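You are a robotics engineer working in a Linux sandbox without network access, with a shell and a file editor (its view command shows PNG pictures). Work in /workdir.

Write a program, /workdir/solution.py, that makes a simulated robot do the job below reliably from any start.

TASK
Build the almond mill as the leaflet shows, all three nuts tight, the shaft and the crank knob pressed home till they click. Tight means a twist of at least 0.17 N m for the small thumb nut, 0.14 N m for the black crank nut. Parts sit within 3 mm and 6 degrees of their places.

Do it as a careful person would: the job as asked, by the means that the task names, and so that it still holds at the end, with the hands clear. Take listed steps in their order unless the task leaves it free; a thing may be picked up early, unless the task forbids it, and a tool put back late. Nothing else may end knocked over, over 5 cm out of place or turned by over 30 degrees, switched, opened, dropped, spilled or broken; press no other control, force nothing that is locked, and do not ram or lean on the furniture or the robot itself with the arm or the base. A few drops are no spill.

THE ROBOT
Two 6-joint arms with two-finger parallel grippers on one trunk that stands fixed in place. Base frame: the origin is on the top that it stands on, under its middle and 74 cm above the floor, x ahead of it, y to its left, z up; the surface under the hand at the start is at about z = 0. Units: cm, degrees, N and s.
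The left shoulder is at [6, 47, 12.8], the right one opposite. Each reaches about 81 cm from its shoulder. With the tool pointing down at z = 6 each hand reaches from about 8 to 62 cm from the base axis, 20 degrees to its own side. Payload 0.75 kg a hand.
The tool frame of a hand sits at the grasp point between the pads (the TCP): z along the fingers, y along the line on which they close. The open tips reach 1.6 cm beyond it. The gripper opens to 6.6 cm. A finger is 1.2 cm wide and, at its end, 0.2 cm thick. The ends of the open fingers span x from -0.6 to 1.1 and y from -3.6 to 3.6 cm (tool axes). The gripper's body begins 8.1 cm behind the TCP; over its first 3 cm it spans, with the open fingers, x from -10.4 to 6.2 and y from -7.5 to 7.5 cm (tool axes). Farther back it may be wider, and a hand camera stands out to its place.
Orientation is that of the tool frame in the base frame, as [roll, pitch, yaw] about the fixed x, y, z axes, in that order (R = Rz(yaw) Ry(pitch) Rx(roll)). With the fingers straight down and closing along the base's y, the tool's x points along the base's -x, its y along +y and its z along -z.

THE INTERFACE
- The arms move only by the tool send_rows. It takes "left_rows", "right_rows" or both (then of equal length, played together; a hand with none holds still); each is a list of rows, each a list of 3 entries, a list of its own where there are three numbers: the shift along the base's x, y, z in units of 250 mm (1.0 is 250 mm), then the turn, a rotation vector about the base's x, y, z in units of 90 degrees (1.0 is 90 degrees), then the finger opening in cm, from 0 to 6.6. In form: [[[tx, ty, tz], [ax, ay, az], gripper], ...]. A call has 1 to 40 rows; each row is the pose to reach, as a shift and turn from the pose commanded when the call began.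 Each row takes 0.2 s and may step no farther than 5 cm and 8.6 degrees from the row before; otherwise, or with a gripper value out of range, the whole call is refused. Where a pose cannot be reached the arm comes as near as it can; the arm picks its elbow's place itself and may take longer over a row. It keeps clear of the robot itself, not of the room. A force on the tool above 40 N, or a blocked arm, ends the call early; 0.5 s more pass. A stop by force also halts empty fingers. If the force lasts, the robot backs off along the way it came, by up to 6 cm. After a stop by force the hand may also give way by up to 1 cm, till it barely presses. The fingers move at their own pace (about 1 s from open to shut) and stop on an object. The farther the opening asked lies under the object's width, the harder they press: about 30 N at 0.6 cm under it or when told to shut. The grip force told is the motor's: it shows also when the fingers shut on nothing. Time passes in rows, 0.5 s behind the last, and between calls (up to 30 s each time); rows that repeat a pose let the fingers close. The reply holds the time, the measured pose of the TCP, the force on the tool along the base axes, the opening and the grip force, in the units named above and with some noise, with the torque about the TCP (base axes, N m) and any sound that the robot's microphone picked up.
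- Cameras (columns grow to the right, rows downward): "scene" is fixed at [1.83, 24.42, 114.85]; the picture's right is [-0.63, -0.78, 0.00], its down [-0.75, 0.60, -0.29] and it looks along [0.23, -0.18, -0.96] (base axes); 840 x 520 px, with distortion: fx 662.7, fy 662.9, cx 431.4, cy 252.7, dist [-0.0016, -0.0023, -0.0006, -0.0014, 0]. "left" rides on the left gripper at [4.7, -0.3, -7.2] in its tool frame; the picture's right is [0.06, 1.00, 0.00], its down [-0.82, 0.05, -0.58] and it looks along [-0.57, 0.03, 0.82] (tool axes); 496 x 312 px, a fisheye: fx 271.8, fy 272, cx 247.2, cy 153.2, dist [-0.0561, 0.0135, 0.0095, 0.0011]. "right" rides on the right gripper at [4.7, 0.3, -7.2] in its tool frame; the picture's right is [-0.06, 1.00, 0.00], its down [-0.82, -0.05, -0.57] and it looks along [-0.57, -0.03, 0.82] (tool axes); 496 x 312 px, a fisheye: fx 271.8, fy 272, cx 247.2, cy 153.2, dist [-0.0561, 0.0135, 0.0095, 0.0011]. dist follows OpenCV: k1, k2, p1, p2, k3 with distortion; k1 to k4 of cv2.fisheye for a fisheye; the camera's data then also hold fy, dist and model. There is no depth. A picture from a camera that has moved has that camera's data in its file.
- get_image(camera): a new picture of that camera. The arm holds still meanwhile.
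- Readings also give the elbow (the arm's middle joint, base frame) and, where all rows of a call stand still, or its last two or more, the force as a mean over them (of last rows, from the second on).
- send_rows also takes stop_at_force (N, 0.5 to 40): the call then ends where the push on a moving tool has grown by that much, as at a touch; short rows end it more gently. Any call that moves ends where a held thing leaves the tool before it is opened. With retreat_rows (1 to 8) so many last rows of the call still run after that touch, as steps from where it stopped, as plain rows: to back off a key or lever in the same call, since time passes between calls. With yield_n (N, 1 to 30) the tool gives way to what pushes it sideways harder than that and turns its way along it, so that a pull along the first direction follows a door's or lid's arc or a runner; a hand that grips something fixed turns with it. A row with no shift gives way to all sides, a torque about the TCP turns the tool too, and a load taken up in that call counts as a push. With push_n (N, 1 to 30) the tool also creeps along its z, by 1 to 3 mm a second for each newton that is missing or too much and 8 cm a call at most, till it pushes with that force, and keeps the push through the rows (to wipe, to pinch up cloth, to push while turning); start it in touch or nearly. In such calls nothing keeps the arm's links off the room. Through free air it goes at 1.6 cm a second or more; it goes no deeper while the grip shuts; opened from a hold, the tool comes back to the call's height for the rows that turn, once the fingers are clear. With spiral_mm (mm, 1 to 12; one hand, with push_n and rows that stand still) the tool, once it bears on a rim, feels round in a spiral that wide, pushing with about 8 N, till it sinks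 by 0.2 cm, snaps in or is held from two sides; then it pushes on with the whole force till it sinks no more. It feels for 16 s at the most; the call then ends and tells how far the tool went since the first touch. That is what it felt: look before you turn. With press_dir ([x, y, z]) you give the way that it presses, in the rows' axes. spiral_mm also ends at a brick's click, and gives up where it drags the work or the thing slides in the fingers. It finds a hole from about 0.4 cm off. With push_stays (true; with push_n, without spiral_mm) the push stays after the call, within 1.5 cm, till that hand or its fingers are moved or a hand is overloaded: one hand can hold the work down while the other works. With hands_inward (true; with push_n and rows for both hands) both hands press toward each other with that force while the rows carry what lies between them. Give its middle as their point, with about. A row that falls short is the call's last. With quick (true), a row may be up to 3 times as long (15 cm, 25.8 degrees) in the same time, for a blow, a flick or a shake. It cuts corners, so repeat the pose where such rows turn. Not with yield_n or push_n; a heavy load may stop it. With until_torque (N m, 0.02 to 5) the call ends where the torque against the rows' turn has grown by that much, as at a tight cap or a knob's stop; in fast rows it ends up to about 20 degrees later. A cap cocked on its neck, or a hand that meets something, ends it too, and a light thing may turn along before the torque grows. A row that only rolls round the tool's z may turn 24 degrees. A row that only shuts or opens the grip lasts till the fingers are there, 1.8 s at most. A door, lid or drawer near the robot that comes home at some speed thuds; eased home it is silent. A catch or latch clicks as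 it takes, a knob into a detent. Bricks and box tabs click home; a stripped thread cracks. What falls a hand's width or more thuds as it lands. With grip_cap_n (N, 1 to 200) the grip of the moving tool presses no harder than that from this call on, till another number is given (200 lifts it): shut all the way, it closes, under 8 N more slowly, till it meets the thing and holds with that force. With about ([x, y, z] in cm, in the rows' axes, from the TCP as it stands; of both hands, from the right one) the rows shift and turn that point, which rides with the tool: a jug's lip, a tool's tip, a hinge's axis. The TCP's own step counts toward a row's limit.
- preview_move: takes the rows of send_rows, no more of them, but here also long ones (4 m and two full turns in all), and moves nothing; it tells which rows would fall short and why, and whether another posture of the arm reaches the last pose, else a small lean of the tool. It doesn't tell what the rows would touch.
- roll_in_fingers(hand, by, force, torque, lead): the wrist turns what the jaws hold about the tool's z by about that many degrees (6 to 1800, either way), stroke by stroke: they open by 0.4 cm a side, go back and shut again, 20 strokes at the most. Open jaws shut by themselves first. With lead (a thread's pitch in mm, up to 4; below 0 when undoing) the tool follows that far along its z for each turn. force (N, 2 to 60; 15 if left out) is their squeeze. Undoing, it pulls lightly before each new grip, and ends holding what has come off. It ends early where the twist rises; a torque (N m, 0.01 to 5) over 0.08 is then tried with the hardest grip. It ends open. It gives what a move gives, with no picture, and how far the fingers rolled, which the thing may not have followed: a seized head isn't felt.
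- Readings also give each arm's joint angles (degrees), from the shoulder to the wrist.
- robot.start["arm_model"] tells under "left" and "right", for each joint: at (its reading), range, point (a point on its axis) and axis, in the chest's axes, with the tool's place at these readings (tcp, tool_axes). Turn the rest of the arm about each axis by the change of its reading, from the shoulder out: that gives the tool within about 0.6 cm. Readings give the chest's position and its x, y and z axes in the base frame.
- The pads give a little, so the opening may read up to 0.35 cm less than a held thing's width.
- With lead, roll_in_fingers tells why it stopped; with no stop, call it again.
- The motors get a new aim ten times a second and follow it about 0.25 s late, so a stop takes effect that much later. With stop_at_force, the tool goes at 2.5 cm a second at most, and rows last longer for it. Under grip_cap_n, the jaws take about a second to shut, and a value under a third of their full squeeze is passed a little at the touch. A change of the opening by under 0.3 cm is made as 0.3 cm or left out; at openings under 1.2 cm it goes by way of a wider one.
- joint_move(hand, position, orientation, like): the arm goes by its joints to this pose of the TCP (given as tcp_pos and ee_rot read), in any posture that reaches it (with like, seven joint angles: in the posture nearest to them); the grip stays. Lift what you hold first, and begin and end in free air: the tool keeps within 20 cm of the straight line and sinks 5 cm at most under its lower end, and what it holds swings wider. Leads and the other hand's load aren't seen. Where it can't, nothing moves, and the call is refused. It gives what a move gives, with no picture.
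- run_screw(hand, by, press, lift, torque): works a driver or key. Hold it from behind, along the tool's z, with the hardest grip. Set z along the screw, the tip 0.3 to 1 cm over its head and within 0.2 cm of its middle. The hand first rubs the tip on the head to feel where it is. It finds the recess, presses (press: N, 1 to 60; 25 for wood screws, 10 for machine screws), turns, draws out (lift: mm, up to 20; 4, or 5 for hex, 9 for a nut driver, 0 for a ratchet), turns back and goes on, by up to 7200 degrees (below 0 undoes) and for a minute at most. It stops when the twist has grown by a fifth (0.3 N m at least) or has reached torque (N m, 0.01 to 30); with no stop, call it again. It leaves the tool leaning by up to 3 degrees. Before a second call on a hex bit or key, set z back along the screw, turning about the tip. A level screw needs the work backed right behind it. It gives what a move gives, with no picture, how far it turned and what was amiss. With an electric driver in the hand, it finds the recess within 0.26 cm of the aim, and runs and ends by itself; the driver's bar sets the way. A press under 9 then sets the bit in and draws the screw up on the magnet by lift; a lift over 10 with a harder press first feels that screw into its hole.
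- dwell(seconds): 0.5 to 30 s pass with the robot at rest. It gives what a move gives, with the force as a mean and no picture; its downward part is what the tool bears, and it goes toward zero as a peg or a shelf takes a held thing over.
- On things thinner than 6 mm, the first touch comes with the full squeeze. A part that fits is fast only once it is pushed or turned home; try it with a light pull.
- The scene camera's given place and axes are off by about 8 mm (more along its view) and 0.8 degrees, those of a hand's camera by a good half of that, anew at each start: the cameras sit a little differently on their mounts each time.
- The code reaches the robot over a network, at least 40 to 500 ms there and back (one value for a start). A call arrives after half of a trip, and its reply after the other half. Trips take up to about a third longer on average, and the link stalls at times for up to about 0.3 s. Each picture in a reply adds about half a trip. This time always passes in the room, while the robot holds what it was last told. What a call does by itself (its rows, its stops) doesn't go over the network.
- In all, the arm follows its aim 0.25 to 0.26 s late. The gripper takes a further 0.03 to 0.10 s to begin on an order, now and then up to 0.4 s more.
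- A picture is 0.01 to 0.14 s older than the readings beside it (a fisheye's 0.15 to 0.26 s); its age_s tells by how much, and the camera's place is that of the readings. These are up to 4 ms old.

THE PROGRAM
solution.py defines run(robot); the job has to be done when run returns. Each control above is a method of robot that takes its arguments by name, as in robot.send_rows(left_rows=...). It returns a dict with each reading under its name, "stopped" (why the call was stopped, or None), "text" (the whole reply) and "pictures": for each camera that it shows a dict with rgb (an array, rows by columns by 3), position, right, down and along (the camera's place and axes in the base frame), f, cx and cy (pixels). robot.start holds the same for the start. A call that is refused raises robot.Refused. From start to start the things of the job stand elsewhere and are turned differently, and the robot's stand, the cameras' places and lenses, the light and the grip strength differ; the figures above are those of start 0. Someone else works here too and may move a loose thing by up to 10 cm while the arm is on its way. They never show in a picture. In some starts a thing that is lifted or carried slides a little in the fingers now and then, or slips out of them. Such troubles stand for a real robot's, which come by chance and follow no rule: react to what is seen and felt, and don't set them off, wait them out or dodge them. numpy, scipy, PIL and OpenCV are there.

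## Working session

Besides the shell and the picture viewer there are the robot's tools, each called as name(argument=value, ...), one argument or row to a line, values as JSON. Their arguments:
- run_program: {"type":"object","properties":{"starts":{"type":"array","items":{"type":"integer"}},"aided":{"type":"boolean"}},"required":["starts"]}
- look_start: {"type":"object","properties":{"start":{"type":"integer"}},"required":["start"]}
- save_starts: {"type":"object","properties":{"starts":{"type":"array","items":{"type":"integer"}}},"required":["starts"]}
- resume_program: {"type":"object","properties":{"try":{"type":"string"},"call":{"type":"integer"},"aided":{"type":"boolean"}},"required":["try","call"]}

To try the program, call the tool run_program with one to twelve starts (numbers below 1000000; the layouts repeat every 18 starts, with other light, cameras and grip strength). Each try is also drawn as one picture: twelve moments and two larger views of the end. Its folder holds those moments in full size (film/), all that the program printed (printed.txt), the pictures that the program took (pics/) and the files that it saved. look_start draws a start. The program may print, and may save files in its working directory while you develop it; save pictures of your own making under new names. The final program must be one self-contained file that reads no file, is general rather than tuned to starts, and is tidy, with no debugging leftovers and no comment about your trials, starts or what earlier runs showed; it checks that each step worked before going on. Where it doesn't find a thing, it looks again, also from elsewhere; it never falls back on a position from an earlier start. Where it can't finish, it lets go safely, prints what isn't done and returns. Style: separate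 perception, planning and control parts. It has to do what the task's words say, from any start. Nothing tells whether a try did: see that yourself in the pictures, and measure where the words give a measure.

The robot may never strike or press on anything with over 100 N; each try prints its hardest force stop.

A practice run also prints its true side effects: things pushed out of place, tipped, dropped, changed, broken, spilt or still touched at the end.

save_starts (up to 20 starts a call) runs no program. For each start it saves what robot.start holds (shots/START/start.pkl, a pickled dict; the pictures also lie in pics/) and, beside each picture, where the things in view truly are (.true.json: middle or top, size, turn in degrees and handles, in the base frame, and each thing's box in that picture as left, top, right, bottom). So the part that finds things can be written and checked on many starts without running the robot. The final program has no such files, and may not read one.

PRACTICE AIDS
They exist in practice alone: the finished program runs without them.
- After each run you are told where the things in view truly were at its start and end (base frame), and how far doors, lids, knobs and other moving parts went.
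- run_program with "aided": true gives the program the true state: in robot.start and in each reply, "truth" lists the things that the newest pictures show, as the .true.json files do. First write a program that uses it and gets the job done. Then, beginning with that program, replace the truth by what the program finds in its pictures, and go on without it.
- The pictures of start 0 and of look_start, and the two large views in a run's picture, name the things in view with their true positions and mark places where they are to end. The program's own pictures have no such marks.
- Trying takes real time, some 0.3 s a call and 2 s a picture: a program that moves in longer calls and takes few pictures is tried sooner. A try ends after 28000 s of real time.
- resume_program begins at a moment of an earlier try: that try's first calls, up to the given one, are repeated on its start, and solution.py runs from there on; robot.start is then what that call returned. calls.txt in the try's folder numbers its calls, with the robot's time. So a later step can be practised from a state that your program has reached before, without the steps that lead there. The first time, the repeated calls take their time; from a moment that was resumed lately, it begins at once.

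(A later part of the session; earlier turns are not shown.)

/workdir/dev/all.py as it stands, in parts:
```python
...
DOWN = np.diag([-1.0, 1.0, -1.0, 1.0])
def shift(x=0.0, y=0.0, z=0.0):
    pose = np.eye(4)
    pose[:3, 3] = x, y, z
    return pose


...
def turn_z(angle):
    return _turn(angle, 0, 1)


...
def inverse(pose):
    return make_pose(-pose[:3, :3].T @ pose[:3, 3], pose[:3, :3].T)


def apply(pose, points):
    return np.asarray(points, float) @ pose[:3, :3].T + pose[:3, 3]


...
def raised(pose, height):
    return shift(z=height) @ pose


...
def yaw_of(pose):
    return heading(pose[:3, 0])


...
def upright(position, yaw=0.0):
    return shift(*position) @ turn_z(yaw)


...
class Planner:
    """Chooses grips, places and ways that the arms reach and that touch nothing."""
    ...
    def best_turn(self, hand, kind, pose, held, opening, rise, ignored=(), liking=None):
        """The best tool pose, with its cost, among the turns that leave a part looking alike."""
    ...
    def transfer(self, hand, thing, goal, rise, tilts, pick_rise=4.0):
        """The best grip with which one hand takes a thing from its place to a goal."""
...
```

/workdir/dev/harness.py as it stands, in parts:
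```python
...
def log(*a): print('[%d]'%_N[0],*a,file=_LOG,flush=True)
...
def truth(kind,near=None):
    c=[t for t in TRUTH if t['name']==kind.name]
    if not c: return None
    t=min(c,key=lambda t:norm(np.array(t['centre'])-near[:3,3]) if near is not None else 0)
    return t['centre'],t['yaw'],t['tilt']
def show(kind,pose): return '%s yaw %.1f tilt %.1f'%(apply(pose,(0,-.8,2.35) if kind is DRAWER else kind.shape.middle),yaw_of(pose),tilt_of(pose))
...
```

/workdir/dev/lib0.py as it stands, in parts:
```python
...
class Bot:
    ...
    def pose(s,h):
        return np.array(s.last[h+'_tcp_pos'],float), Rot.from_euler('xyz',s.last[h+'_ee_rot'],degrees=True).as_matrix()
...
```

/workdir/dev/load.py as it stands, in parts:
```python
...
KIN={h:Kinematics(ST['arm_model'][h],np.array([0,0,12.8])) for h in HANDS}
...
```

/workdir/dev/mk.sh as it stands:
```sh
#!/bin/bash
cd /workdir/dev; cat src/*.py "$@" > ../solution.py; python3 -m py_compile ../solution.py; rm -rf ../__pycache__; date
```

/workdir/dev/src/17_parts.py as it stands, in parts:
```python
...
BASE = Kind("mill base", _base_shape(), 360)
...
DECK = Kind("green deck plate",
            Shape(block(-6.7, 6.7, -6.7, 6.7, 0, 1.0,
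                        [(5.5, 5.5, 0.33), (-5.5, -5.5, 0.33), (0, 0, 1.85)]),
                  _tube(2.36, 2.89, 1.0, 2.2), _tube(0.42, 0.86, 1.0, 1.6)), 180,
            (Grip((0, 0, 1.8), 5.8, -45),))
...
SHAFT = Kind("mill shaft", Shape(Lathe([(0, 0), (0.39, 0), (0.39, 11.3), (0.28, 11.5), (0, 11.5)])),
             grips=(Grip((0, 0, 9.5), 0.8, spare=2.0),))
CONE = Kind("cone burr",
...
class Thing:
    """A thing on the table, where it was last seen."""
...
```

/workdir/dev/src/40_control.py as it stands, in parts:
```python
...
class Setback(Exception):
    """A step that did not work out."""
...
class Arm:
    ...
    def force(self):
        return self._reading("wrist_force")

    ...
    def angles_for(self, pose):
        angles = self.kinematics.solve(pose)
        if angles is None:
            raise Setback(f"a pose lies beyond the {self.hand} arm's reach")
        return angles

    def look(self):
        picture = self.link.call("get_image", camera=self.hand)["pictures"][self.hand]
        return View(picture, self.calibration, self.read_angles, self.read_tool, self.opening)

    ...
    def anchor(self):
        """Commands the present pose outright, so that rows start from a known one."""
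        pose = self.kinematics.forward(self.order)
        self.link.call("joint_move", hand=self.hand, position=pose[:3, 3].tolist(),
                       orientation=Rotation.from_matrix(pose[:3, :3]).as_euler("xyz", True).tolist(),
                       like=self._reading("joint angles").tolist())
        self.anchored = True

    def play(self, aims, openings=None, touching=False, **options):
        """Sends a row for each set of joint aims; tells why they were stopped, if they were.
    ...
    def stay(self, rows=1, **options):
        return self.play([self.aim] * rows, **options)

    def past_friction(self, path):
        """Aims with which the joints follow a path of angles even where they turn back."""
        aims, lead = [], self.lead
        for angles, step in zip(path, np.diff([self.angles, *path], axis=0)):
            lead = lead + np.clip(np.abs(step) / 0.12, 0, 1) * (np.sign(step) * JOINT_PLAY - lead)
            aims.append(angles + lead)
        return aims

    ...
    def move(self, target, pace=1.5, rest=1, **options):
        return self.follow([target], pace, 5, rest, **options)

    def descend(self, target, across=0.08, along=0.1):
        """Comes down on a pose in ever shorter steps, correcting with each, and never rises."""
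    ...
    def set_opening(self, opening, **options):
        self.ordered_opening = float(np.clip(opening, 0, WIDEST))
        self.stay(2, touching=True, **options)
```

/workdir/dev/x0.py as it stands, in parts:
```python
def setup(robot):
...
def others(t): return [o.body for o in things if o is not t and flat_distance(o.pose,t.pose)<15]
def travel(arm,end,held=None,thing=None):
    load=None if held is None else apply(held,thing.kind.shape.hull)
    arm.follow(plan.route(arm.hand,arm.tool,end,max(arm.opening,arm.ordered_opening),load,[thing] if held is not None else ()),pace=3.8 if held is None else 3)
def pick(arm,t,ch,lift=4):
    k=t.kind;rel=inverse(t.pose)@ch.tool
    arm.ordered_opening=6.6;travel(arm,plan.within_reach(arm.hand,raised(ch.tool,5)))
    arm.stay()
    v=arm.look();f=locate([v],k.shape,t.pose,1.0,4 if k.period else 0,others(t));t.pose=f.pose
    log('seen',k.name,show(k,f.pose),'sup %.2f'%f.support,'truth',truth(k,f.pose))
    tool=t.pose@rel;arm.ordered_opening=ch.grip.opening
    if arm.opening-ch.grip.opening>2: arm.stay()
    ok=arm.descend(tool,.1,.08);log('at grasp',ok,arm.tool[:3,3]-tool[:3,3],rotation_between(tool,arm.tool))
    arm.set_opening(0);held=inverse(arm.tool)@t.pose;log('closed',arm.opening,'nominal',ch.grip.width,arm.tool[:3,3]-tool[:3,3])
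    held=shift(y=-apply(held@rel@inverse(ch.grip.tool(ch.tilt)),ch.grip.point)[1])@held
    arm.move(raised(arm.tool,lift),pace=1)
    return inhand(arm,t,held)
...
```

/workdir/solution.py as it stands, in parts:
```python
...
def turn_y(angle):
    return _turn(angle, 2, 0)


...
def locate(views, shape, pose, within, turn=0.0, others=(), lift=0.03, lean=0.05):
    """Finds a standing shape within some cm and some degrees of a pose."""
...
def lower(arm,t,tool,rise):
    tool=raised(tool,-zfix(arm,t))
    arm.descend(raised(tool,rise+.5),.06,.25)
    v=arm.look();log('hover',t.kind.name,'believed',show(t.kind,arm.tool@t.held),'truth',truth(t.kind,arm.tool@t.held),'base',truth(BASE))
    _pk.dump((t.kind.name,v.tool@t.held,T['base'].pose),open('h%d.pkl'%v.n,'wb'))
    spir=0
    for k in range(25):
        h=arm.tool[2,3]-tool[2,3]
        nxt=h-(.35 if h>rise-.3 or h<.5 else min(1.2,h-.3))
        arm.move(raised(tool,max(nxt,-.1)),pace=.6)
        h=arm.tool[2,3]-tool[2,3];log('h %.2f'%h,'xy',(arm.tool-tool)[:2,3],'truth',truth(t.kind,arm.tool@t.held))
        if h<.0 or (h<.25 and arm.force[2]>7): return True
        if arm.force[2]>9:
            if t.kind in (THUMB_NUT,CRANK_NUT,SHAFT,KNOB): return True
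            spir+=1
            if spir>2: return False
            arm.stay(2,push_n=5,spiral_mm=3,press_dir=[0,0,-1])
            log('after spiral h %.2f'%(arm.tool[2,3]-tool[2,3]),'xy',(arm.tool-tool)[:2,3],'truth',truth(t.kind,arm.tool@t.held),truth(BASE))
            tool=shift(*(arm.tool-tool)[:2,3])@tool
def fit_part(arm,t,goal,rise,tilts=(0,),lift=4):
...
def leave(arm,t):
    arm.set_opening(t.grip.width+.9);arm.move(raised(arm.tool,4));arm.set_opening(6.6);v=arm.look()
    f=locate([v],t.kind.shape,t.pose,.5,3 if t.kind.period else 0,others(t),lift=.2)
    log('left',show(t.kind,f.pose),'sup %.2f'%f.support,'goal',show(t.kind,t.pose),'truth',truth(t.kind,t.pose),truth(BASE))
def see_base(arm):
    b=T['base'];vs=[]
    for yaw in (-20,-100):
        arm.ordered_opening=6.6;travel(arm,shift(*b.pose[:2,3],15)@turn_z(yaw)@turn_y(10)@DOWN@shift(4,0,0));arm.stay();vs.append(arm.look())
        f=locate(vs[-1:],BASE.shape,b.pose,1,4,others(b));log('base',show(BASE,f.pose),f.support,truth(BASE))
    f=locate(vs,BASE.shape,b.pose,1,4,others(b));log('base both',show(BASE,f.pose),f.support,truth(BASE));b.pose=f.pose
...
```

View /workdir/start0/pics/000_scene.png

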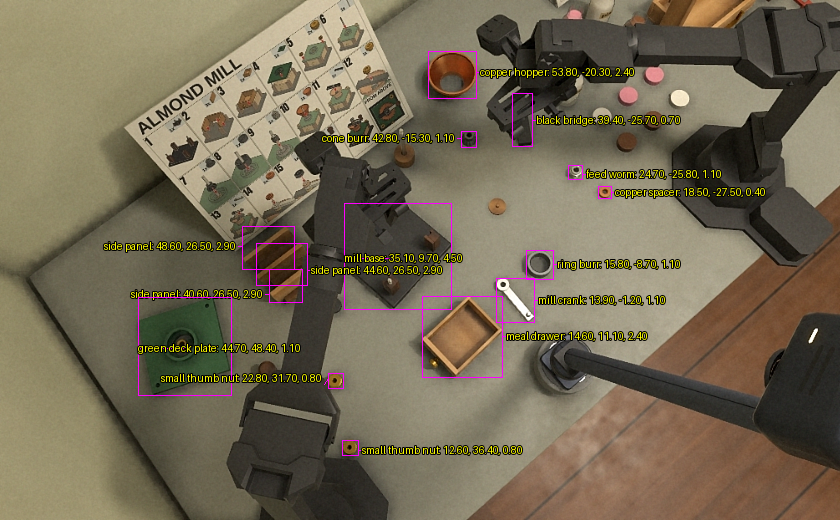

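View /workdir/start0/pics/000_left.png

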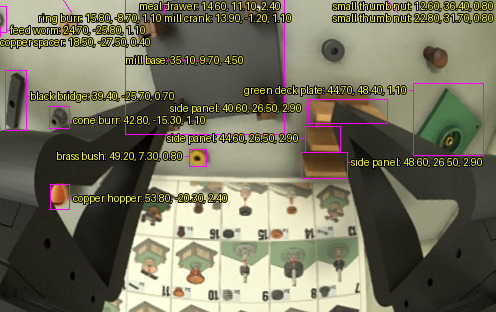

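```bash
cd /workdir && ls runs runs/017_start0 | head -80; cat shots/0/pics/000_scene.true.json | head -80; cat dev/mont.py dev/cal0.py dev/sfm1.py dev/sfm3.py
```

```text
runs:
002_start17
003_start0
004_start0
005_start0
006_start0
007_start0
008_start0
009_start0
010_start0
011_start0
012_start0
012_start1
012_start2
012_start3
013_start0
014_start0
015_start0
016_start0
017_start0

runs/017_start0:
calls.txt
film
film.png
log.txt
pics
printed.txt
solution.py
v3.pkl
{"time_s": 0.0, "things": [{"name": "mill base", "centre": [35.1, 9.7, 4.5], "size": [15.6, 15.6, 8.9], "yaw": -81.0, "tilt": 0, "foot_top_z": [0.0, 8.9], "box": [344, 203, 451, 309]}, {"name": "side panel", "centre": [40.6, 26.5, 2.9], "size": [9.4, 0.8, 5.0], "yaw": -90.0, "tilt": 0, "foot_top_z": [0.4, 5.4], "box": [269, 269, 302, 302]}, {"name": "side panel", "centre": [44.6, 26.5, 2.9], "size": [9.4, 0.8, 5.0], "yaw": -90.0, "tilt": 0, "foot_top_z": [0.4, 5.4], "box": [256, 243, 307, 285]}, {"name": "side panel", "centre": [48.6, 26.5, 2.9], "size": [9.4, 0.8, 5.0], "yaw": -90.0, "tilt": 0, "foot_top_z": [0.4, 5.4], "box": [242, 226, 294, 269]}, {"name": "meal drawer", "centre": [14.6, 11.1, 2.4], "size": [8.2, 12.6, 4.7], "yaw": -176.0, "tilt": 0, "foot_top_z": [0.0, 4.7], "box": [422, 296, 502, 377]}, {"name": "green deck plate", "centre": [44.7, 48.4, 1.1], "size": [13.4, 13.4, 2.2], "yaw": -112.0, "tilt": 0, "foot_top_z": [0.0, 2.2], "box": [138, 297, 231, 395]}, {"name": "cone burr", "centre": [42.8, -15.3, 1.1], "size": [2.9, 2.9, 2.1], "yaw": -162.0, "tilt": 0, "foot_top_z": [0.0, 2.1], "box": [461, 131, 476, 147]}, {"name": "ring burr", "centre": [15.8, -8.7, 1.1], "size": [4.6, 4.6, 2.2], "yaw": -176.0, "tilt": 0, "foot_top_z": [0.0, 2.2], "box": [526, 250, 553, 279]}, {"name": "feed worm",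 "centre": [24.7, -25.8, 1.1], "size": [2.1, 2.1, 2.2], "yaw": -54.0, "tilt": 0, "foot_top_z": [0.0, 2.2], "box": [568, 165, 582, 179]}, {"name": "copper hopper", "centre": [53.8, -20.3, 2.4], "size": [9.2, 9.2, 4.8], "yaw": 97.0, "tilt": 0, "foot_top_z": [0.0, 4.8], "box": [428, 51, 476, 98]}, {"name": "black bridge", "centre": [39.4, -25.7, 0.7], "size": [10.6, 2.4, 1.3], "yaw": 146.0, "tilt": 0, "foot_top_z": [0.0, 1.3], "box": [512, 93, 532, 146]}, {"name": "brass bush", "centre": [49.2, 7.3, 0.8], "size": [2.4, 2.4, 1.5], "yaw": 128.0, "tilt": 0, "foot_top_z": [0.0, 1.5]}, {"name": "mill crank", "centre": [13.9, -1.2, 1.1], "size": [9.0, 2.3, 2.2], "yaw": 178.0, "tilt": 0, "foot_top_z": [0.0, 2.3], "box": [496, 278, 534, 322]}, {"name": "copper spacer", "centre": [18.5, -27.5, 0.4], "size": [2.2, 2.2, 0.8], "yaw": 46.0, "tilt": 0, "foot_top_z": [0.0, 0.8], "box": [598, 186, 611, 198]}, {"name": "small thumb nut", "centre": [12.6, 36.4, 0.8], "size": [2.5, 2.5, 1.5], "yaw": -168.0, "tilt": 0, "foot_top_z": [0.0, 1.5], "box": [342, 440, 358, 455]}, {"name": "small thumb nut", "centre": [22.8, 31.7, 0.8], "size": [2.5, 2.5, 1.5], "yaw": -32.0, "tilt": 0, "foot_top_z": [0.0, 1.5], "box": [328, 373, 343, 388]}]}import sys,pickle,cv2,numpy as np,glob,os
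def last(): return sorted(glob.glob('/workdir/runs/*'))[-1]
def mont(ims,cols,scale,out='/workdir/v/a.png',labels=None):
    ims=[cv2.resize(i,None,fx=scale,fy=scale,interpolation=cv2.INTER_CUBIC if scale>=1 else cv2.INTER_AREA) for i in ims]
    h=max(i.shape[0] for i in ims);w=max(i.shape[1] for i in ims)
    rows=(len(ims)+cols-1)//cols
    o=np.zeros((rows*h,cols*w,3),np.uint8)
    for k,i in enumerate(ims):
        y,x=k//cols*h,k%cols*w
        o[y:y+i.shape[0],x:x+i.shape[1]]=i
        if labels: cv2.putText(o,str(labels[k]),(x+3,y+14),0,.5,(255,255,0),1)
    cv2.imwrite(out,o[:,:,::-1])
if __name__=='__main__':
    d=sys.argv[1]; d=last() if d=='-' else glob.glob(f'/workdir/runs/{d}*')[0]
    ims=[pickle.load(open(f'{d}/{n}.pkl','rb'))['pic']['rgb'][::-1,::-1] for n in sys.argv[5:]]
    g=float(sys.argv[4]); ims=[(255*(i/255.)**g).astype(np.uint8) for i in ims]
    mont(ims,int(sys.argv[2]),float(sys.argv[3]),labels=sys.argv[5:])
from load import *
T=pickle.load(open('tracks005.pkl','rb'))
K=sorted({k for t in T for k,_ in t});V=[oldview('005',k) for k in K]
ci=np.array([K.index(k) for t in T for k,_ in t]);pi=np.array([i for i,t in enumerate(T) for _ in t]);L=V[0].local_rays([u for t in T for _,u in t])
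w=np.ones(len(ci))
def res(x):
    cal={h:Calibration(KIN[h],x[i*12:i*12+6],x[i*12+6:i*12+12]) for i,h in enumerate(HANDS)}
    for v in V: v.calibrate(cal[v.hand])
    P=np.array([v.pose for v in V])[ci];d=np.einsum('nij,nj->ni',P[:,:3,:3],L);o=P[:,:3,3]
    M=(np.eye(3)-d[:,:,None]*d[:,None])*(w**2)[:,None,None];A=np.zeros((len(T),3,3));b=np.zeros((len(T),3))
    np.add.at(A,pi,M);np.add.at(b,pi,np.einsum('nij,nj->ni',M,o));X=np.linalg.solve(A+1e-12*np.eye(3),b[...,None])[...,0]
    return (unit(X[pi]-o)-d)*272,X,cal
x=np.zeros(24)
for sc in (20,10,5,3,2,1,1,.7,.7,.7,.7):
    r=res(x)[0];w=1/np.sqrt(1+(r**2).sum(1)/sc**2);r=res(x)[0]
    J=np.array([((res(x+e*1e-3)[0]-r)*w[:,None]).ravel()/1e-3 for e in np.eye(24)]).T
    ok=abs(J).max(1)<100
    x-=np.linalg.solve(J[ok].T@J[ok]+np.eye(24),J[ok].T@(r*w[:,None]).ravel()[ok]+x)
r,X,cal=res(x);print(np.median(norm(r)));print(x.reshape(4,6))
pickle.dump({h:(c.joints,c.mount) for h,c in cal.items()},open('cal0.pkl','wb'))
import sys,glob,pickle,numpy as np,cv2,os
from cam import *
d=glob.glob('/workdir/runs/'+sys.argv[1]+'*')[0]
V={os.path.basename(f)[:-4]:pickle.load(open(f,'rb')) for f in sorted(glob.glob(d+'/[lr]_*.pkl'))}
V={k:v for k,v in V.items() if 'grip' not in k}
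mask={}
for h in 'lr':
    m=np.percentile([v['pic']['rgb'].mean(2) for k,v in V.items() if k[0]==h],85,axis=0)
    mask[h]=cv2.erode((m>95).astype(np.uint8),np.ones((11,11)))
sift=cv2.SIFT_create(contrastThreshold=0.015,enable_precise_upscale=True)
F={}
for k,v in V.items():
    g=cv2.cvtColor(v['pic']['rgb'],cv2.COLOR_RGB2GRAY)
    kp,de=sift.detectAndCompute(g,mask[k[0]])
    s=[i for i,x in enumerate(kp) if x.size<9]
    if len(s)<15: continue
    de=de[s];de=np.sqrt(de/de.sum(1,keepdims=True))
    uv=np.array([kp[i].pt for i in s]);F[k]=(uv,de,rays(v['pic'],uv))
K=list(F);M={}
for i,a in enumerate(K):
    for b in K[:i]:
        S=F[a][1]@F[b][1].T;D=np.sqrt(np.maximum(2-2*S,0))
        j=D.argmin(1);p=np.partition(D,1,axis=1)
        ok=(p[:,0]<.78*p[:,1])&(D.argmin(0)[j]==np.arange(len(j)))
        ia=np.where(ok)[0];ib=j[ok]
        if len(ia)<14: continue
        def nrm(k,idx):
            P=V[k]['pic'];r=F[k][2][idx]@np.array([P['right'],P['down'],P['along']]).T;return r[:,:2]/r[:,2:]
        E,inl=cv2.findEssentialMat(nrm(a,ia),nrm(b,ib),np.eye(3),cv2.RANSAC,.999,1/272)
        inl=inl.ravel()>0
        if inl.sum()>=14 and inl.mean()>.5: M[a,b]=(ia[inl],ib[inl])
par={}
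def find(x):
    while par.setdefault(x,x)!=x: par[x]=par[par[x]];x=par[x]
    return x
for (a,b),(ia,ib) in M.items():
    for i,j in zip(ia,ib): par[find((a,i))]=find((b,j))
import collections
T=collections.defaultdict(list)
for x in list(par): T[find(x)].append(x)
T=[[(k,F[k][0][i]) for k,i in t] for t in T.values() if len(t)>=3 and len(set(k for k,_ in t))==len(t)]
c=collections.Counter(k for t in T for k,_ in t)
print(len(M),len(T),sum(map(len,T)),len(c),sum(v>25 for v in c.values()))
pickle.dump(T,open(f'tracks{sys.argv[1]}.pkl','wb'))
import sys,pickle,numpy as np
from lib0 import *
from scipy.optimize import least_squares
np.set_printoptions(precision=2,suppress=True,linewidth=170)
out,X=pickle.load(open(f'ba{sys.argv[1]}.pkl','rb'))
K=list(out);H={'l':'left','r':'right'}
# nominal mount
mount={}
for h in 'lr':
    ps=[];Rs=[]
    for k in K:
        if k[0]!=h: continue
        p,R=fk(H[h],out[k]['q']);ps.append(R.T@(out[k]['C0']-p));Rs.append(R.T@out[k]['R0'])
    mount[h]=(np.mean(ps,0),Rot.from_matrix(Rs).mean().as_matrix());print(np.round(mount[h][0],3).tolist(),np.std(ps,0),np.round(mount[h][1].T,4).tolist())
def torque(h,q):
    B=Rz(q[0]); s=SH[h]; u=B@Ry(q[1]); e=s+B@Ry(q[1]+A0)@[0,0,L1]; F=B@Ry(q[1]+q[2]); w=e+F@[0,0,L2]
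    G=F@Rz(q[3]);R=G@Ry(q[4])@Rz(q[5])
    ms=[(.79,s+u@[2,0,22.6]),(.32,e+F[:,2]*10.6),(.41,e+F[:,2]*25),(.115,w+R[:,2]*4.6),(.6,w+R@[-.7,0,10.5])]
    t=lambda o,a,m:sum(np.cross(p-o,[0,0,-9.81*x])@a for x,p in m)/100
    return np.array([0,t(s,B[:,1],ms),t(e,B[:,1],ms[1:]),t(w,F[:,2],ms[3:]),t(w,G[:,1],ms[3:]),t(w,R[:,2],ms[4:])])
for k in K:
    o=out[k];m=mount[k[0]];R=o['R0']@m[1].T;q=ik(H[k[0]],o['C0']-R@m[0],R);o['q']=q;o['t']=torque(H[k[0]],q)
    Cv=np.linalg.inv(o['H'])*.4**2+np.diag([.01**2]*3+[3e-4**2]*3);o['W']=np.linalg.cholesky(np.linalg.inv(Cv)).T
def feats(o,names):
    q=np.radians(o['q']);D={'off':np.ones(6),'comp':o['t'],'back':np.tanh(o['t']/.05)*[0,0,0,1,1,1],'sin':np.sin(q),'cos':np.cos(q),'gain':q}
    return np.array([D[n] for n in names])
class S: pass
def gn(res,x):
    for it in range(3):
        r=res(x);J=np.array([(res(x+e*1e-3)-r)/1e-3 for e in np.eye(len(x))]).T;dx=0*x;w=np.ones(len(r))
        for k in range(20):
            dx=-np.linalg.lstsq(J*w[:,None],r*w,rcond=None)[0];w=(1+((r+J@dx)/2)**2)**-.25
        x=x+dx
    s=S();s.x=x;s.cost=(4*(np.sqrt(1+(res(x)/2)**2)-1)).sum();return s
def fit(names,verbose=False):
    n=len(names)*6+6
    def res(x,raw=False):
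        G=Rot.from_rotvec(x[:3],degrees=True).as_matrix();r=[]
        for k in K:
            o=out[k];y=x[7+n*(k[0]=='r'):][:n];m=mount[k[0]]
            p,R=fk(H[k[0]],o['q']+(y[6:].reshape(-1,6)*feats(o,names)).sum(0))
            C=p+R@(m[0]+y[:3]);Rc=R@Rot.from_rotvec(y[3:6],degrees=True).as_matrix()@m[1]
            C=G@(C-[35,0,20])*(1+x[6]/100)+[35,0,20]+x[3:6];Rc=G@Rc
            e=np.r_[C-o['C'],Rot.from_matrix(o['R'].T@Rc).as_rotvec()]
            r.append(e if raw else o['W']@e)
        return np.array(r) if raw else np.r_[np.ravel(r),x*.5]
    s=gn(res,np.zeros(7+2*n))
    e=res(s.x,True)
    print(names,'cost %.0f'%s.cost,'med mm',np.median(abs(e[:,:3]),0)*10,'deg',np.degrees(np.median(abs(e[:,3:]),0)))
    print(s.x[:7]);print(np.hstack([s.x[7:7+n].reshape(-1,6),s.x[7+n:].reshape(-1,6)]))
    return e
if __name__=='__main__':
  for names in (['off'],['off','comp'],['off','comp','back'],['off','comp','back','gain']): e=fit(names)
```

```bash
cd /workdir/dev && cat > x2.py <<'EOF'
STEPS=(('p0',upright((0,5.3,1.6),0),5,3),('p1',upright((5.3,0,1.6),90),5,3),('p2',upright((-5.3,0,1.6),90),5,3),('drawer',upright((0,-.75,1.6)),5,4),('deck',upright((0,0,6.6)),2.4,4),
 ('nut',upright((5.5,5.5,7.6)),1.4,4),('nut2',upright((-5.5,-5.5,7.6)),1.4,4),('shaft',shift(z=7),1.2,4),('cone',shift(z=8.2),10.3,4),('ring',shift(z=7.6),10.9,4),('worm',shift(z=10.3),8.2,4),('hopper',shift(z=8.8),9.7,4),
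 ('bridge',shift(z=13),5,4),('bush',shift(z=13.5),5,4),('crank',shift(z=15),3.5,4),('spacer',shift(z=16.2),2.3,4),('bnut',shift(z=17),1.5,4),('knob',shift(6.95,0,15.7),1.6,4))
def done(upto):
    b=T['base'];b.pose=upright((35.11,9.80,.05),-80.8)
    for n,g,_,_ in STEPS:
        T[n].pose=b.pose@g;T[n].grip=T[n].kind.grips[0]
        if n==upto: break
def step(n): return [s for s in STEPS if s[0]==n][0]
def zfix(arm,t):
    tr=truth(t.kind,arm.tool@t.held)
    if tr:
        dz=tr[0][2]-apply(arm.tool@t.held,t.kind.shape.middle)[2]
        if abs(dz)>1.5: raise Setback('dropped')
        if abs(dz)>.25: log('SLID',dz);t.held=inverse(arm.tool)@raised(arm.tool@t.held,dz);return dz
    return 0
def jiggle(arm,target,rows=24,amp=(1.3,.8,1.2),per=(12,4.8,8)):
    a=arm.angles;b=arm.angles_for(target);lead=arm.past_friction([b])[0]-b
    k=np.arange(1,rows+1)[:,None];Q=a+lead+(b-a)*k/rows
    Q[:,3:]+=np.array(amp)*np.sin(2*np.pi*k/np.array(per))
    return arm.play([*Q,Q[-1]],touching=True)
def rep(arm,t,tool,s):
    h=arm.tool[2,3]-tool[2,3];log(s,'h %.2f'%h,'xy',(arm.tool-tool)[:2,3],'F',arm.force,'truth',truth(t.kind,arm.tool@t.held));return h
def lower(arm,t,tool,rise):
    arm.look();tool=raised(tool,-zfix(arm,t));t.tool=tool
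    arm.descend(raised(tool,rise+.35),.08,.15)
    log('hover',t.kind.name,'believed',show(t.kind,arm.tool@t.held),'truth',truth(t.kind,arm.tool@t.held),'base',truth(BASE))
    v=arm.look();_pk.dump((t.kind.name,v.tool@t.held,T['base'].pose),open('h%d.pkl'%v.n,'wb'))
    h=rep(arm,t,tool,'at');stuck=0
    for k in range(30):
        h0=h
        if h>rise-.35 or arm.force[2]>5.5: jiggle(arm,raised(tool,h-.35));h=rep(arm,t,tool,'jig')
        else: arm.move(raised(tool,h-1.5 if h>2.5 else h-.4),pace=.6,touching=True);h=rep(arm,t,tool,'down')
        stuck=stuck+1 if h0-h<.1 else 0
        if stuck>=2: return h
def roll(arm,to,step=22,**k):
    a=arm.aim;n=int(np.ceil(abs(to-a[5])/step))
    return arm.play([np.r_[a[:5],x] for x in np.linspace(a[5],to,n+1)[1:]],**k)
def press(arm,t):
    for n in (6,12,20,28):
        arm.stay(6,push_n=n,press_dir=[0,0,-1]);rep(arm,t,t.tool,'press %d'%n);log(sorted(link.readings),link.replies[-1][-300:])
        if 'click' in link.replies[-1]: break
def park(arm):
    s=1 if arm.hand=='left' else -1
    arm.ordered_opening=6.6;travel(arm,shift(30,32*s,22)@turn_z(-30*s)@DOWN)
def hand_over(t,spot):
    arm=arms['right'];goal=upright(spot,yaw_of(t.pose))
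    ch=plan.transfer('right',t,goal,4,(0,));log('== handover',t.kind.name,ch.cost)
    t.held=pick(arm,t,ch);t.grip=ch.grip
    cost,tool=plan.best_turn('right',t.kind,goal,inverse(t.held),ch.grip.width+.8,4,[t])
    travel(arm,raised(tool,3),t.held,t);arm.look();tool=raised(tool,-zfix(arm,t));arm.descend(tool,.3,.1);arm.move(raised(tool,-.2),touching=True)
    t.pose=goal;leave(arm,t)
EOF
cat > x3.py <<'EOF'
def run(robot):
    setup(robot);arm=arms['left'];done('nut');arm.ordered_opening=3.6
    arm.move(raised(arm.tool,4),touching=True);arm.anchor();arm.set_opening(6.6);see_base(arm)
    t=T['shaft'];n,g,rise,lift=step('shaft')
    fit_part(arm,t,g,rise,lift=4);press(arm,t)
    arm.set_opening(3);arm.move(raised(arm.tool,10),touching=True);arm.anchor();arm.set_opening(6.6);arm.look();log(truth(SHAFT),truth(BASE),truth(DECK))
    park(arm);arms['right'].anchor()
    for n,spot in (('cone',(21,6,0)),('worm',(14,8,0))): hand_over(T[n],spot)
    park(arms['right'])
EOF
sed -i 's/grips=(Grip((0, 0, 9.5), 0.8, spare=2.0),))/grips=(Grip((0, 0, 4.5), 0.8, spare=2.0),))/' src/17_parts.py
sed -i 's/travel(arm,plan.within_reach(arm.hand,raised(ch.tool,5)))/travel(arm,plan.within_reach(arm.hand,raised(ch.tool,10 if k is SHAFT else 5)))/' x0.py
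./mk.sh harness.py x0.py x2.py x3.py
cat > t.py <<'EOF'
from load import *
things=[];plan=Planner(KIN,things)
t=Thing(SHAFT,upright((47.6,-3.35,.4)))
for tl in (0,10,20,25,30,35,-20,-30):
    c=plan.transfer('left',t,upright((35.1,9.8,7)),3,(tl,),pick_rise=9);print(tl,c.cost)
for s in range(18):
    for f in glob.glob(f'/workdir/shots/{s}/pics/*.true.json'):
        for x in json.load(open(f))['things']:
            if x['name']=='mill shaft': print(s,x['centre'])
EOF
python3 t.py
```

```text
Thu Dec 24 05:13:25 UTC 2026
0 inf
10 inf
20 inf
25 inf
30 2.08092243978166
35 2.0624408899939106
-20 inf
-30 2.755543351767825
```

```bash
cd /workdir/dev && sed -i 's/fit_part(arm,t,g,rise,lift=4)/fit_part(arm,t,g,rise,(30,35,40),lift=4)/' x3.py && ./mk.sh harness.py x0.py x2.py x3.py; tail -3 ../runs/017_start0/calls.txt
```

```text
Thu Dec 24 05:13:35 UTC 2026
305 523.0 s send_rows
306 524.1 s send_rows
307 525.5 s send_rows
```

resume_program(
  try="017_start0",
  call=307,
  aided=true,
)

```text
start 0: the program crashed; ended at 531 s after 3 calls; force stops 0; side effects: none; picture: runs/018_start0/film.png
truly, at the start (base frame, cm): mill base middle [35.1, 9.7, 4.5], turned -81.0 degrees; side panel middle [40.6, 26.5, 2.9], turned -90.0 degrees; side panel middle [44.6, 26.5, 2.9], turned -90.0 degrees; side panel middle [48.6, 26.5, 2.9], turned -90.0 degrees; meal drawer middle [14.6, 11.1, 2.4], turned -176.0 degrees; green deck plate middle [44.7, 48.4, 1.1], turned -112.0 degrees; cone burr middle [42.8, -15.3, 1.1], turned -162.0 degrees; ring burr middle [15.8, -8.7, 1.1], turned -176.0 degrees; feed worm middle [24.7, -25.8, 1.1], turned -54.0 degrees; copper hopper middle [53.8, -20.3, 2.4], turned 97.0 degrees; black bridge middle [39.4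, -25.7, 0.7], turned 146.0 degrees; brass bush middle [49.2, 7.3, 0.8], turned 128.0 degrees; mill crank middle [13.9, -1.2, 1.1], turned 178.0 degrees; copper spacer middle [18.5, -27.5, 0.4], turned 46.0 degrees; small thumb nut middle [12.6, 36.4, 0.8], turned -168.0 degrees; small thumb nut middle [22.8, 31.7, 0.8], turned -32.0 degrees
truly, at the end (base frame, cm): mill base middle [35.1, 9.7, 4.5], turned -81.0 degrees; side panel middle [40.5, 10.4, 4.1], turned -81.0 degrees; side panel middle [36.0, 4.5, 4.1], turned 9.0 degrees; meal drawer middle [33.6, 9.7, 4.0], turned -81.0 degrees; green deck plate middle [35.1, 9.7, 7.7], turned 98.0 degrees; cone burr middle [42.8, -15.3, 1.1], turned -162.0 degrees; ring burr middle [15.8, -8.7, 1.1], turned -176.0 degrees; feed worm middle [24.7, -25.8, 1.1], turned -54.0 degrees; copper hopper middle [53.8, -20.3, 2.4], turned 97.0 degrees; black bridge middle [39.4, -25.7, 0.7], turned 146.0 degrees; brass bush middle [49.2, 7.3, 0.8], turned 128.0 degrees; mill crank middle [13.9, -1.2, 1.1], turned 178.0 degrees; copper spacer middle [18.5, -27.5, 0.4], turned 46.0 degrees; small thumb nut middle [12.6, 36.4, 0.8], turned -168.0 degrees; small thumb nut middle [41.4, 5.1, 8.3], turned -74.0 degrees; mill shaft middle [47.6, -3.5, 6.1], turned -90.0 degrees
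Traceback (most recent call last):
  File "solution.py", line 1165, in run
    arm.move(raised(arm.tool,4),touching=True);arm.anchor();arm.set_opening(6.6);see_base(arm)
                                                                                 ^^^^^^^^
NameError: name 'see_base' is not defined
```

```bash
cd /workdir; cut -c1-250 $(ls -d runs/* | tail -1)/log.txt | head -90
```

```text
[1]    . send l 7  t 527.6 [41.28, 4.71, 13.06] F [-11.2, 13.2, -3.1] Tz -0.05 w 3.57 0.0
[2]    . join l 0 {'position': [41.306218232809975, 4.582642261021425, 14.678763576988953], 'orientation': [179.65021741949266, 2.3062425138173586, 154.35755690444574], 'like': [50.6, 43.7, 0.0, 41.3, -1.3, 94.6, 24.5]} t 528.5 [41.17, 4.84, 13.14] F
[3]    . send l 2  t 530.5 [41.18, 4.84, 13.16] F [-2.3, 2.8, -0.8] Tz -0.01 w 6.58 0.0
```

```bash
cd /workdir/dev && cat >> x2.py <<'EOF'
def fit_part(arm,t,goal,rise,tilts=(0,),lift=4):
    goal=T['base'].pose@goal
    ch=plan.transfer(arm.hand,t,goal,rise+1,tilts);log('=====',t.kind.name,ch.cost,ch.tilt)
    t.held=pick(arm,t,ch,lift)
    cost,tool=plan.best_turn(arm.hand,t.kind,goal,inverse(t.held),ch.grip.width+.8,rise+1,[t])
    travel(arm,raised(tool,rise+3),t.held,t)
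    ok=lower(arm,t,tool,rise);log('lowered',ok)
    t.pose=goal;t.grip=ch.grip
    return ok
def leave(arm,t,up=4):
    arm.set_opening(t.grip.width+.9);arm.move(raised(arm.tool,up));arm.set_opening(6.6);v=arm.look()
    f=locate([v],t.kind.shape,t.pose,.5,3 if t.kind.period else 0,others(t),lift=.2)
    log('left',show(t.kind,f.pose),'sup %.2f'%f.support,'goal',show(t.kind,t.pose),'truth',truth(t.kind,t.pose),truth(BASE))
def see_base(arm):
    b=T['base'];vs=[]
    for yaw in (-20,-100):
        arm.ordered_opening=6.6;travel(arm,shift(*b.pose[:2,3],21)@turn_z(yaw)@turn_y(10)@DOWN@shift(4,0,0));arm.stay();vs.append(arm.look())
        f=locate(vs[-1:],BASE.shape,b.pose,1,4,others(b));log('base',show(BASE,f.pose),f.support,truth(BASE))
    f=locate(vs,BASE.shape,b.pose,1,4,others(b));log('base both',show(BASE,f.pose),f.support,truth(BASE));b.pose=f.pose
    return vs
EOF
cat > mk.sh <<'EOF'
#!/bin/bash
cd /workdir/dev; cat src/*.py "$@" > ../solution.py; python3 names.py ../solution.py; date
EOF
cat > names.py <<'EOF'
"""undefined global names"""
import sys,dis,builtins,types
c=compile(open(sys.argv[1]).read(),'s','exec');st=set(dir(builtins));ld={}
def go(c):
    for i in dis.get_instructions(c):
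        if i.opname in('STORE_NAME','STORE_GLOBAL'): st.add(i.argval)
        if i.opname in('LOAD_NAME','LOAD_GLOBAL'): ld[i.argval]=c.co_name
    for k in c.co_consts:
        if isinstance(k,types.CodeType): go(k)
go(c)
for k,v in ld.items():
    if k not in st and not k.startswith('__'): print('UNDEFINED',k,'in',v)
EOF
./mk.sh harness.py x0.py x2.py x3.py
```

```text
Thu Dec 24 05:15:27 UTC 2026
```

resume_program(
  try="017_start0",
  call=307,
  aided=true,
)

```text
start 0: the program crashed; ended at 630 s after 60 calls; force stops 0; side effects: none; picture: runs/019_start0/film.png
truly, at the start (base frame, cm): mill base middle [35.1, 9.7, 4.5], turned -81.0 degrees; side panel middle [40.6, 26.5, 2.9], turned -90.0 degrees; side panel middle [44.6, 26.5, 2.9], turned -90.0 degrees; side panel middle [48.6, 26.5, 2.9], turned -90.0 degrees; meal drawer middle [14.6, 11.1, 2.4], turned -176.0 degrees; green deck plate middle [44.7, 48.4, 1.1], turned -112.0 degrees; cone burr middle [42.8, -15.3, 1.1], turned -162.0 degrees; ring burr middle [15.8, -8.7, 1.1], turned -176.0 degrees; feed worm middle [24.7, -25.8, 1.1], turned -54.0 degrees; copper hopper middle [53.8, -20.3, 2.4], turned 97.0 degrees; black bridge middle [39.4, -25.7, 0.7], turned 146.0 degrees; brass bush middle [49.2, 7.3, 0.8], turned 128.0 degrees; mill crank middle [13.9, -1.2, 1.1], turned 178.0 degrees; copper spacer middle [18.5, -27.5, 0.4], turned 46.0 degrees; small thumb nut middle [12.6, 36.4, 0.8], turned -168.0 degrees; small thumb nut middle [22.8, 31.7, 0.8], turned -32.0 degrees
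truly, at the end (base frame, cm): mill base middle [35.2, 9.7, 4.5], turned -81.0 degrees; meal drawer middle [33.6, 9.7, 4.0], turned -81.0 degrees; green deck plate middle [35.1, 9.7, 7.7], turned 98.0 degrees; cone burr middle [43.3, -8.2, 1.1], turned -168.0 degrees; ring burr middle [15.8, -8.7, 1.1], turned -176.0 degrees; feed worm middle [24.7, -25.8, 1.1], turned -54.0 degrees; copper hopper middle [53.8, -20.3, 2.4], turned 97.0 degrees; black bridge middle [39.4, -25.7, 0.7], turned 146.0 degrees; brass bush middle [49.2, 7.3, 0.8], turned 128.0 degrees; mill crank middle [13.9, -1.2, 1.1], turned 178.0 degrees; copper spacer middle [18.5, -27.5, 0.4], turned 46.0 degrees; small thumb nut middle [12.6, 36.4, 0.8], turned -168.0 degrees; small thumb nut middle [41.4, 5.1, 8.3], turned -73.0 degrees; mill shaft middle [35.0, 10.3, 12.8], turned -118.0 degrees; black crank nut middle [33.4, 24.0, 0.8], turned -52.0 degrees; crank knob middle [31.4, 39.3, 1.8], turned 166.0 degrees
Traceback (most recent call last):
  File "solution.py", line 1190, in run
    for n,spot in (('cone',(21,6,0)),('worm',(14,8,0))): hand_over(T[n],spot)
                                                         ~~~~~~~~~^^^^^^^^^^^
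  File "solution.py", line 1161, in hand_over
    travel(arm,raised(tool,3),t.held,t);arm.look();tool=raised(tool,-zfix(arm,t));arm.descend(tool,.3,.1);arm.move(raised(tool,-.2),touching=True)
                                                                     ~~~~^^^^^^^
  File "solution.py", line 1124, in zfix
    if abs(dz)>1.5: raise Setback('dropped')
                    ^^^^^^^^^^^^^^^^^^^^^^^^
<run_path>.Setback: dropped
```

```bash
cd /workdir; grep -v 'join ' $(ls -d runs/* | tail -1)/log.txt | cut -c1-420 | head -70
```

```text
[1]    . send l 7  t 527.6 [41.28, 4.71, 13.06] F [-11.2, 13.2, -3.1] Tz -0.05 w 3.57 0.0
[3]    . send l 2  t 530.5 [41.18, 4.84, 13.16] F [-2.3, 2.8, -0.8] Tz -0.01 w 6.58 0.0
[4]    . send l 7  t 532.6 [31.64, 10.82, 21.25] F [5.6, -6.5, 1.2] Tz -0.05 w 6.58 0.1
[5]    . send l 1  t 533.5 [31.6, 10.86, 21.27] F [5.1, -5.7, -0.3] Tz -0.06 w 6.58 0.0
[6] base [35.11  9.74  4.65] yaw -81.1 tilt 0.0 0.8913605395842625 ([35.1, 9.7, 4.5], -81.0, 0)
[7]    . send l 14  t 537.7 [35.78, 13.36, 21.49] F [5.8, -9.2, 2.1] Tz 0.09 w 6.58 0.0
[8]    . send l 1  t 538.6 [35.78, 13.37, 21.5] F [5.5, -7.0, 1.8] Tz 0.07 w 6.58 0.0
[9] base [35.58  8.72  4.63] yaw -81.3 tilt 0.0 0.8445875162160523 ([35.1, 9.7, 4.5], -81.0, 0)
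[9] base both [35.11  9.76  4.64] yaw -81.0 tilt 0.0 0.897083637802626 ([35.1, 9.7, 4.5], -81.0, 0)
[9] ===== mill shaft 1.7316178303057297 30
[10]    . send l 14  t 543.2 [47.24, -3.48, 16.48] F [-10.1, 14.8, -4.5] Tz -0.13 w 6.58 0.0
[11]    . send l 1  t 544.1 [47.24, -3.51, 16.47] F [-9.6, 15.6, -4.4] Tz -0.09 w 6.58 0.0
[12] seen mill shaft [47.7  -3.4   6.15] yaw -0.0 tilt 0.0 sup 0.72 truth ([47.6, -3.5, 6.1], -90.0, 0)
[13]    . send l 1  t 546.0 [47.33, -3.6, 16.17] F [6.1, -8.1, 3.6] Tz -0.05 w 2.77 0.1
[14]    . send l 10  t 548.8 [47.18, -3.77, 8.49] F [1.8, -1.9, 3.5] Tz 0.0 w 2.77 0.0
[15]    . send l 3  t 550.1 [47.16, -3.79, 7.02] F [0.7, -0.3, 2.6] Tz -0.04 w 2.77 0.0
[16]    . send l 2  t 551.2 [47.18, -3.85, 6.44] F [1.9, -0.9, 3.3] Tz 0.04 w 2.77 0.1
[17]    . send l 2  t 552.4 [47.17, -3.84, 5.98] F [0.6, -2.5, 3.8] Tz -0.01 w 2.77 0.0
[18]    . send l 2  t 553.5 [47.11, -3.74, 5.67] F [-0.5, 0.9, 0.8] Tz -0.06 w 2.77 0.0
[19]    . send l 2  t 554.6 [47.15, -3.77, 5.65] F [-8.2, 11.3, 1.2] Tz 0.02 w 2.77 0.0
[19] at grasp False [-0.07 -0.02 -0.4 ] [0.15 0.19 0.03]
[20]    . send l 2  t 556.2 [47.19, -3.78, 5.67] F [-5.7, 8.4, 1.3] Tz -0.02 w 0.67 29.6
[20] closed 0.67 nominal 0.8 [-0.03 -0.03 -0.38]
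[21]    . send l 8  t 558.5 [47.21, -3.63, 8.25] F [-0.2, -1.4, -5.1] Tz 0.02 w 0.67 30.2
[22] held mill shaft d [-0.25  0.07  0.09] [-0.19  1.81  0.09] sup 0.86 186 [47.97 -3.4   8.77] yaw 0.3 tilt 2.8 truth ([47.6, -3.4, 8.7], -90.0, 1)
[23]    . send l 13  t 562.3 [35.16, 9.66, 16.98] F [2.7, -3.8, 2.4] Tz -0.02 w 0.67 30.4
[25]    . send l 2  t 563.8 [34.77, 9.71, 16.17] F [0.9, -2.1, 2.8] Tz 0.02 w 0.67 29.8
[26]    . send l 2  t 564.9 [34.77, 9.61, 14.88] F [1.9, -0.4, 2.8] Tz -0.01 w 0.67 29.8
[27]    . send l 2  t 566.1 [34.8, 9.63, 14.3] F [1.4, -1.8, 3.8] Tz 0.01 w 0.67 29.8
[28]    . send l 2  t 567.2 [34.78, 9.6, 13.78] F [1.9, -0.9, 2.9] Tz -0.04 w 0.67 29.6
[28] hover mill shaft believed [35.08  9.72 14.28] yaw -20.9 tilt 0.3 truth ([35.1, 9.7, 14.2], -112.0, 1) base ([35.1, 9.7, 4.5], -81.0, 0)
[29] at h 1.49 xy [-0.03 -0.04] F [ 1.9 -0.9  2.9] truth ([35.1, 9.7, 14.2], -112.0, 1)
[30]    . send l 25  t 573.4 [34.84, 9.74, 13.25] F [-1.0, 0.2, 2.0] Tz -0.03 w 0.67 29.9
[30] jig h 0.96 xy [0.03 0.1 ] F [-1.   0.2  2. ] truth ([35.1, 9.9, 13.7], -113.0, 1)
[31]    . send l 25  t 579.1 [34.69, 9.61, 12.75] F [-0.3, 1.4, 0.0] Tz 0.0 w 0.67 29.9
[31] jig h 0.45 xy [-0.11 -0.03] F [-0.3  1.4  0. ] truth ([34.9, 9.7, 13.2], -114.0, 2)
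[32]    . send l 2  t 580.2 [34.77, 9.55, 12.39] F [0.7, -0.8, 5.9] Tz 0.05 w 0.67 30.7
[32] down h 0.10 xy [-0.03 -0.09] F [ 0.7 -0.8  5.9] truth ([35.1, 9.7, 12.8], -115.0, 1)
[33]    . send l 25  t 586.0 [34.94, 9.45, 12.35] F [-2.2, 1.0, 4.8] Tz 0.06 w 0.67 29.9
[33] jig h 0.06 xy [ 0.15 -0.18] F [-2.2  1.   4.8] truth ([35.3, 9.5, 12.8], -114.0, 3)
[34]    . send l 2  t 587.1 [34.94, 9.45, 12.35] F [-1.4, 1.2, 5.8] Tz 0.07 w 0.67 30.2
[34] down h 0.05 xy [ 0.15 -0.18] F [-1.4  1.2  5.8] truth ([35.3, 9.5, 12.8], -114.0, 3)
[34] lowered 0.054877801646268765
[35]    . send l 6 {'push_n': 6, 'press_dir': [0, 0, -1]} t 589.0 [34.96, 9.43, 12.34] F [0.0, 0.2, 9.0] Tz 0.07 w 0.67 30.3
[35] press 6 h 0.04 xy [ 0.17 -0.2 ] F [0.  0.2 9. ] truth ([35.3, 9.5, 12.8], -114.0, 3)
[35] ['arm_model', 'chest axes', 'chest position', "left joints allow a turn about the tool's z of", 'left_ee_rot', 'left_elbow', 'left_ft_torque', 'left_grip_force', 'left_gripper_width', 'left_joint angles', 'left_mean force', 'left_tcp_pos', 'left_wrist_force', 'pictures', 'right_ee_rot', 'right_elbow', 'right_ft_torque', 'right_grip_force', 'right_gripper_width', 'right_joint angles', 'right_mean force', 'right_t
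right_grip_force: 0.0
right_joint angles: [35.1, -30.0, 0.0, 113.3, 1.2, 97.6, 34.8]
right_elbow: [-2.1, -52.7, 41.81]
left joints allow a turn about the tool's z of: [170.0, -170.0]
chest position: [0.0, 0.01, 12.8]
chest axes: [[1.0, 0.0, 0.0001], [0.0, 1.0, 0.0], [-0.0001, 0.0, 1.0]]
[36]    . send l 6 {'push_n': 12, 'press_dir': [0, 0, -1]} t 591.0 [35.06, 9.29, 12.3] F [-1.5, 0.4, 11.9] Tz 0.08 w 0.67 29.9
[36] press 12 h 0.00 xy [ 0.28 -0.34] F [-1.5  0.4 11.9] truth ([35.5, 9.3, 12.8], -114.0, 6)
[36] ['arm_model', 'chest axes', 'chest position', "left joints allow a turn about the tool's z of", 'left_ee_rot', 'left_elbow', 'left_ft_torque', 'left_grip_force', 'left_gripper_width', 'left_joint angles', 'left_mean force', 'left_tcp_pos', 'left_wrist_force', 'pictures', 'right_ee_rot', 'right_elbow', 'right_ft_torque', 'right_grip_force', 'right_gripper_width', 'right_joint angles', 'right_mean force', 'right_t
right_grip_force: 0.1
right_joint angles: [35.1, -30.0, 0.0, 113.3, 1.2, 97.6, 34.8]
right_elbow: [-2.1, -52.7, 41.81]
left joints allow a turn about the tool's z of: [170.0, -170.0]
chest position: [0.0, 0.01, 12.8]
chest axes: [[1.0, 0.0, 0.0001], [0.0, 1.0, 0.0], [-0.0001, 0.0, 1.0]]
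[37]    . send l 6 {'push_n': 20, 'press_dir': [0, 0, -1]} t 592.9 [35.17, 9.1, 12.15] F [-3.6, 4.6, 21.0] Tz 0.02 w 0.67 30.1
[37] press 20 h -0.15 xy [ 0.41 -0.52] F [-3.6  4.6 21. ] truth ([35.6, 9.0, 12.7], -114.0, 9)
[37] ['arm_model', 'chest axes', 'chest position', "left joints allow a turn about the tool's z of", 'left_ee_rot', 'left_elbow', 'left_ft_torque', 'left_grip_force', 'left_gripper_width', 'left_joint angles', 'left_mean force', 'left_tcp_pos', 'left_wrist_force', 'pictures', 'right_ee_rot', 'right_elbow', 'right_ft_torque', 'right_grip_force', 'right_gripper_width', 'right_joint angles', 'right_mean force', 'right_t
right_grip_force: 0.1
right_joint angles: [35.1, -30.0, 0.0, 113.3, 1.2, 97.6, 34.8]
right_elbow: [-2.1, -52.7, 41.81]
left joints allow a turn about the tool's z of: [180.0, -170.0]
chest position: [0.0, 0.01, 12.8]
chest axes: [[1.0, 0.0, 0.0002], [0.0, 1.0, 0.0], [-0.0002, 0.0, 1.0]]
```

```bash
cd /workdir; grep -v 'join \|arm_model' runs/019_start0/log.txt | grep '^\[' | cut -c1-220 | tail -n +55; grep arm_model runs/019_start0/log.txt | tail -1 | cut -c400-700
```

```text
[43] ([35.0, 10.3, 12.8], -118.0, 6) ([35.2, 9.7, 4.5], -81.0, 0) ([35.1, 9.7, 7.7], 98.0, 0)
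[44]    . send l 11  t 606.2 [30.41, 31.94, 21.92] F [4.0, -3.1, 3.8] Tz -0.03 w 6.59 0.1
[45] == handover cone burr 0.012764299564166788
[46]    . send r 13  t 610.6 [43.06, -15.39, 7.7] F [-9.1, -7.1, -0.7] Tz -0.07 w 6.59 0.1
[47]    . send r 1  t 611.6 [43.09, -15.34, 7.71] F [-8.7, -7.6, -0.9] Tz -0.08 w 6.59 0.1
[48] seen cone burr [ 42.98 -15.18   1.05] yaw -0.0 tilt 0.0 sup 0.60 truth ([42.8, -15.3, 1.1], -162.0, 0)
[49]    . send r 1  t 613.3 [43.13, -15.37, 7.74] F [-5.6, -5.4, 0.1] Tz -0.05 w 3.39 0.1
[50]    . send r 7  t 615.5 [43.26, -15.25, 4.9] F [1.5, 0.7, 3.2] Tz -0.04 w 3.39 0.1
[51]    . send r 2  t 616.6 [43.04, -15.2, 3.64] F [2.0, 2.6, 3.7] Tz 0.09 w 3.39 0.1
[52]    . send r 2  t 617.7 [43.13, -15.48, 3.01] F [1.9, 1.9, 2.9] Tz 0.07 w 3.39 0.2
[53]    . send r 2  t 618.9 [43.06, -15.44, 2.65] F [-8.8, -6.6, -0.1] Tz -0.03 w 3.39 0.0
[54]    . send r 2  t 620.0 [43.2, -15.26, 2.63] F [0.2, -0.2, 0.9] Tz -0.03 w 3.39 0.1
[55]    . send r 2  t 621.2 [43.27, -15.37, 2.66] F [4.9, 4.0, -0.4] Tz 0.06 w 3.39 0.0
[55] at grasp False [ 0.15 -0.02 -0.07] [-0.06 -0.25 -0.22]
[56]    . send r 2  t 622.7 [43.2, -15.51, 2.65] F [2.3, 0.0, -0.6] Tz 0.06 w 0.0 23.5
[56] closed 0.0 nominal 1.8 [ 0.08 -0.16 -0.09]
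[57]    . send r 8  t 625.0 [43.01, -15.65, 6.01] F [-0.3, -1.0, -5.3] Tz 0.05 w 0.0 23.9
[58] held cone burr d [-0.12  0.05 -0.06] [-2.19 -1.5   0.03] sup 0.07 53 [ 42.94 -15.33   4.47] yaw -0.2 tilt 2.3 truth ([43.3, -8.2, 1.1], -168.0, 0)
[59]    . send r 19  t 630.0 [21.08, 6.03, 6.39] F [0.7, 3.3, 2.7] Tz -0.06 w 0.0 23.2
mean force', 'right_tcp_pos', 'right_wrist_force', 'stopped', 'taken', 'text', 'time_s', 'truth'] _width: 6.59
```

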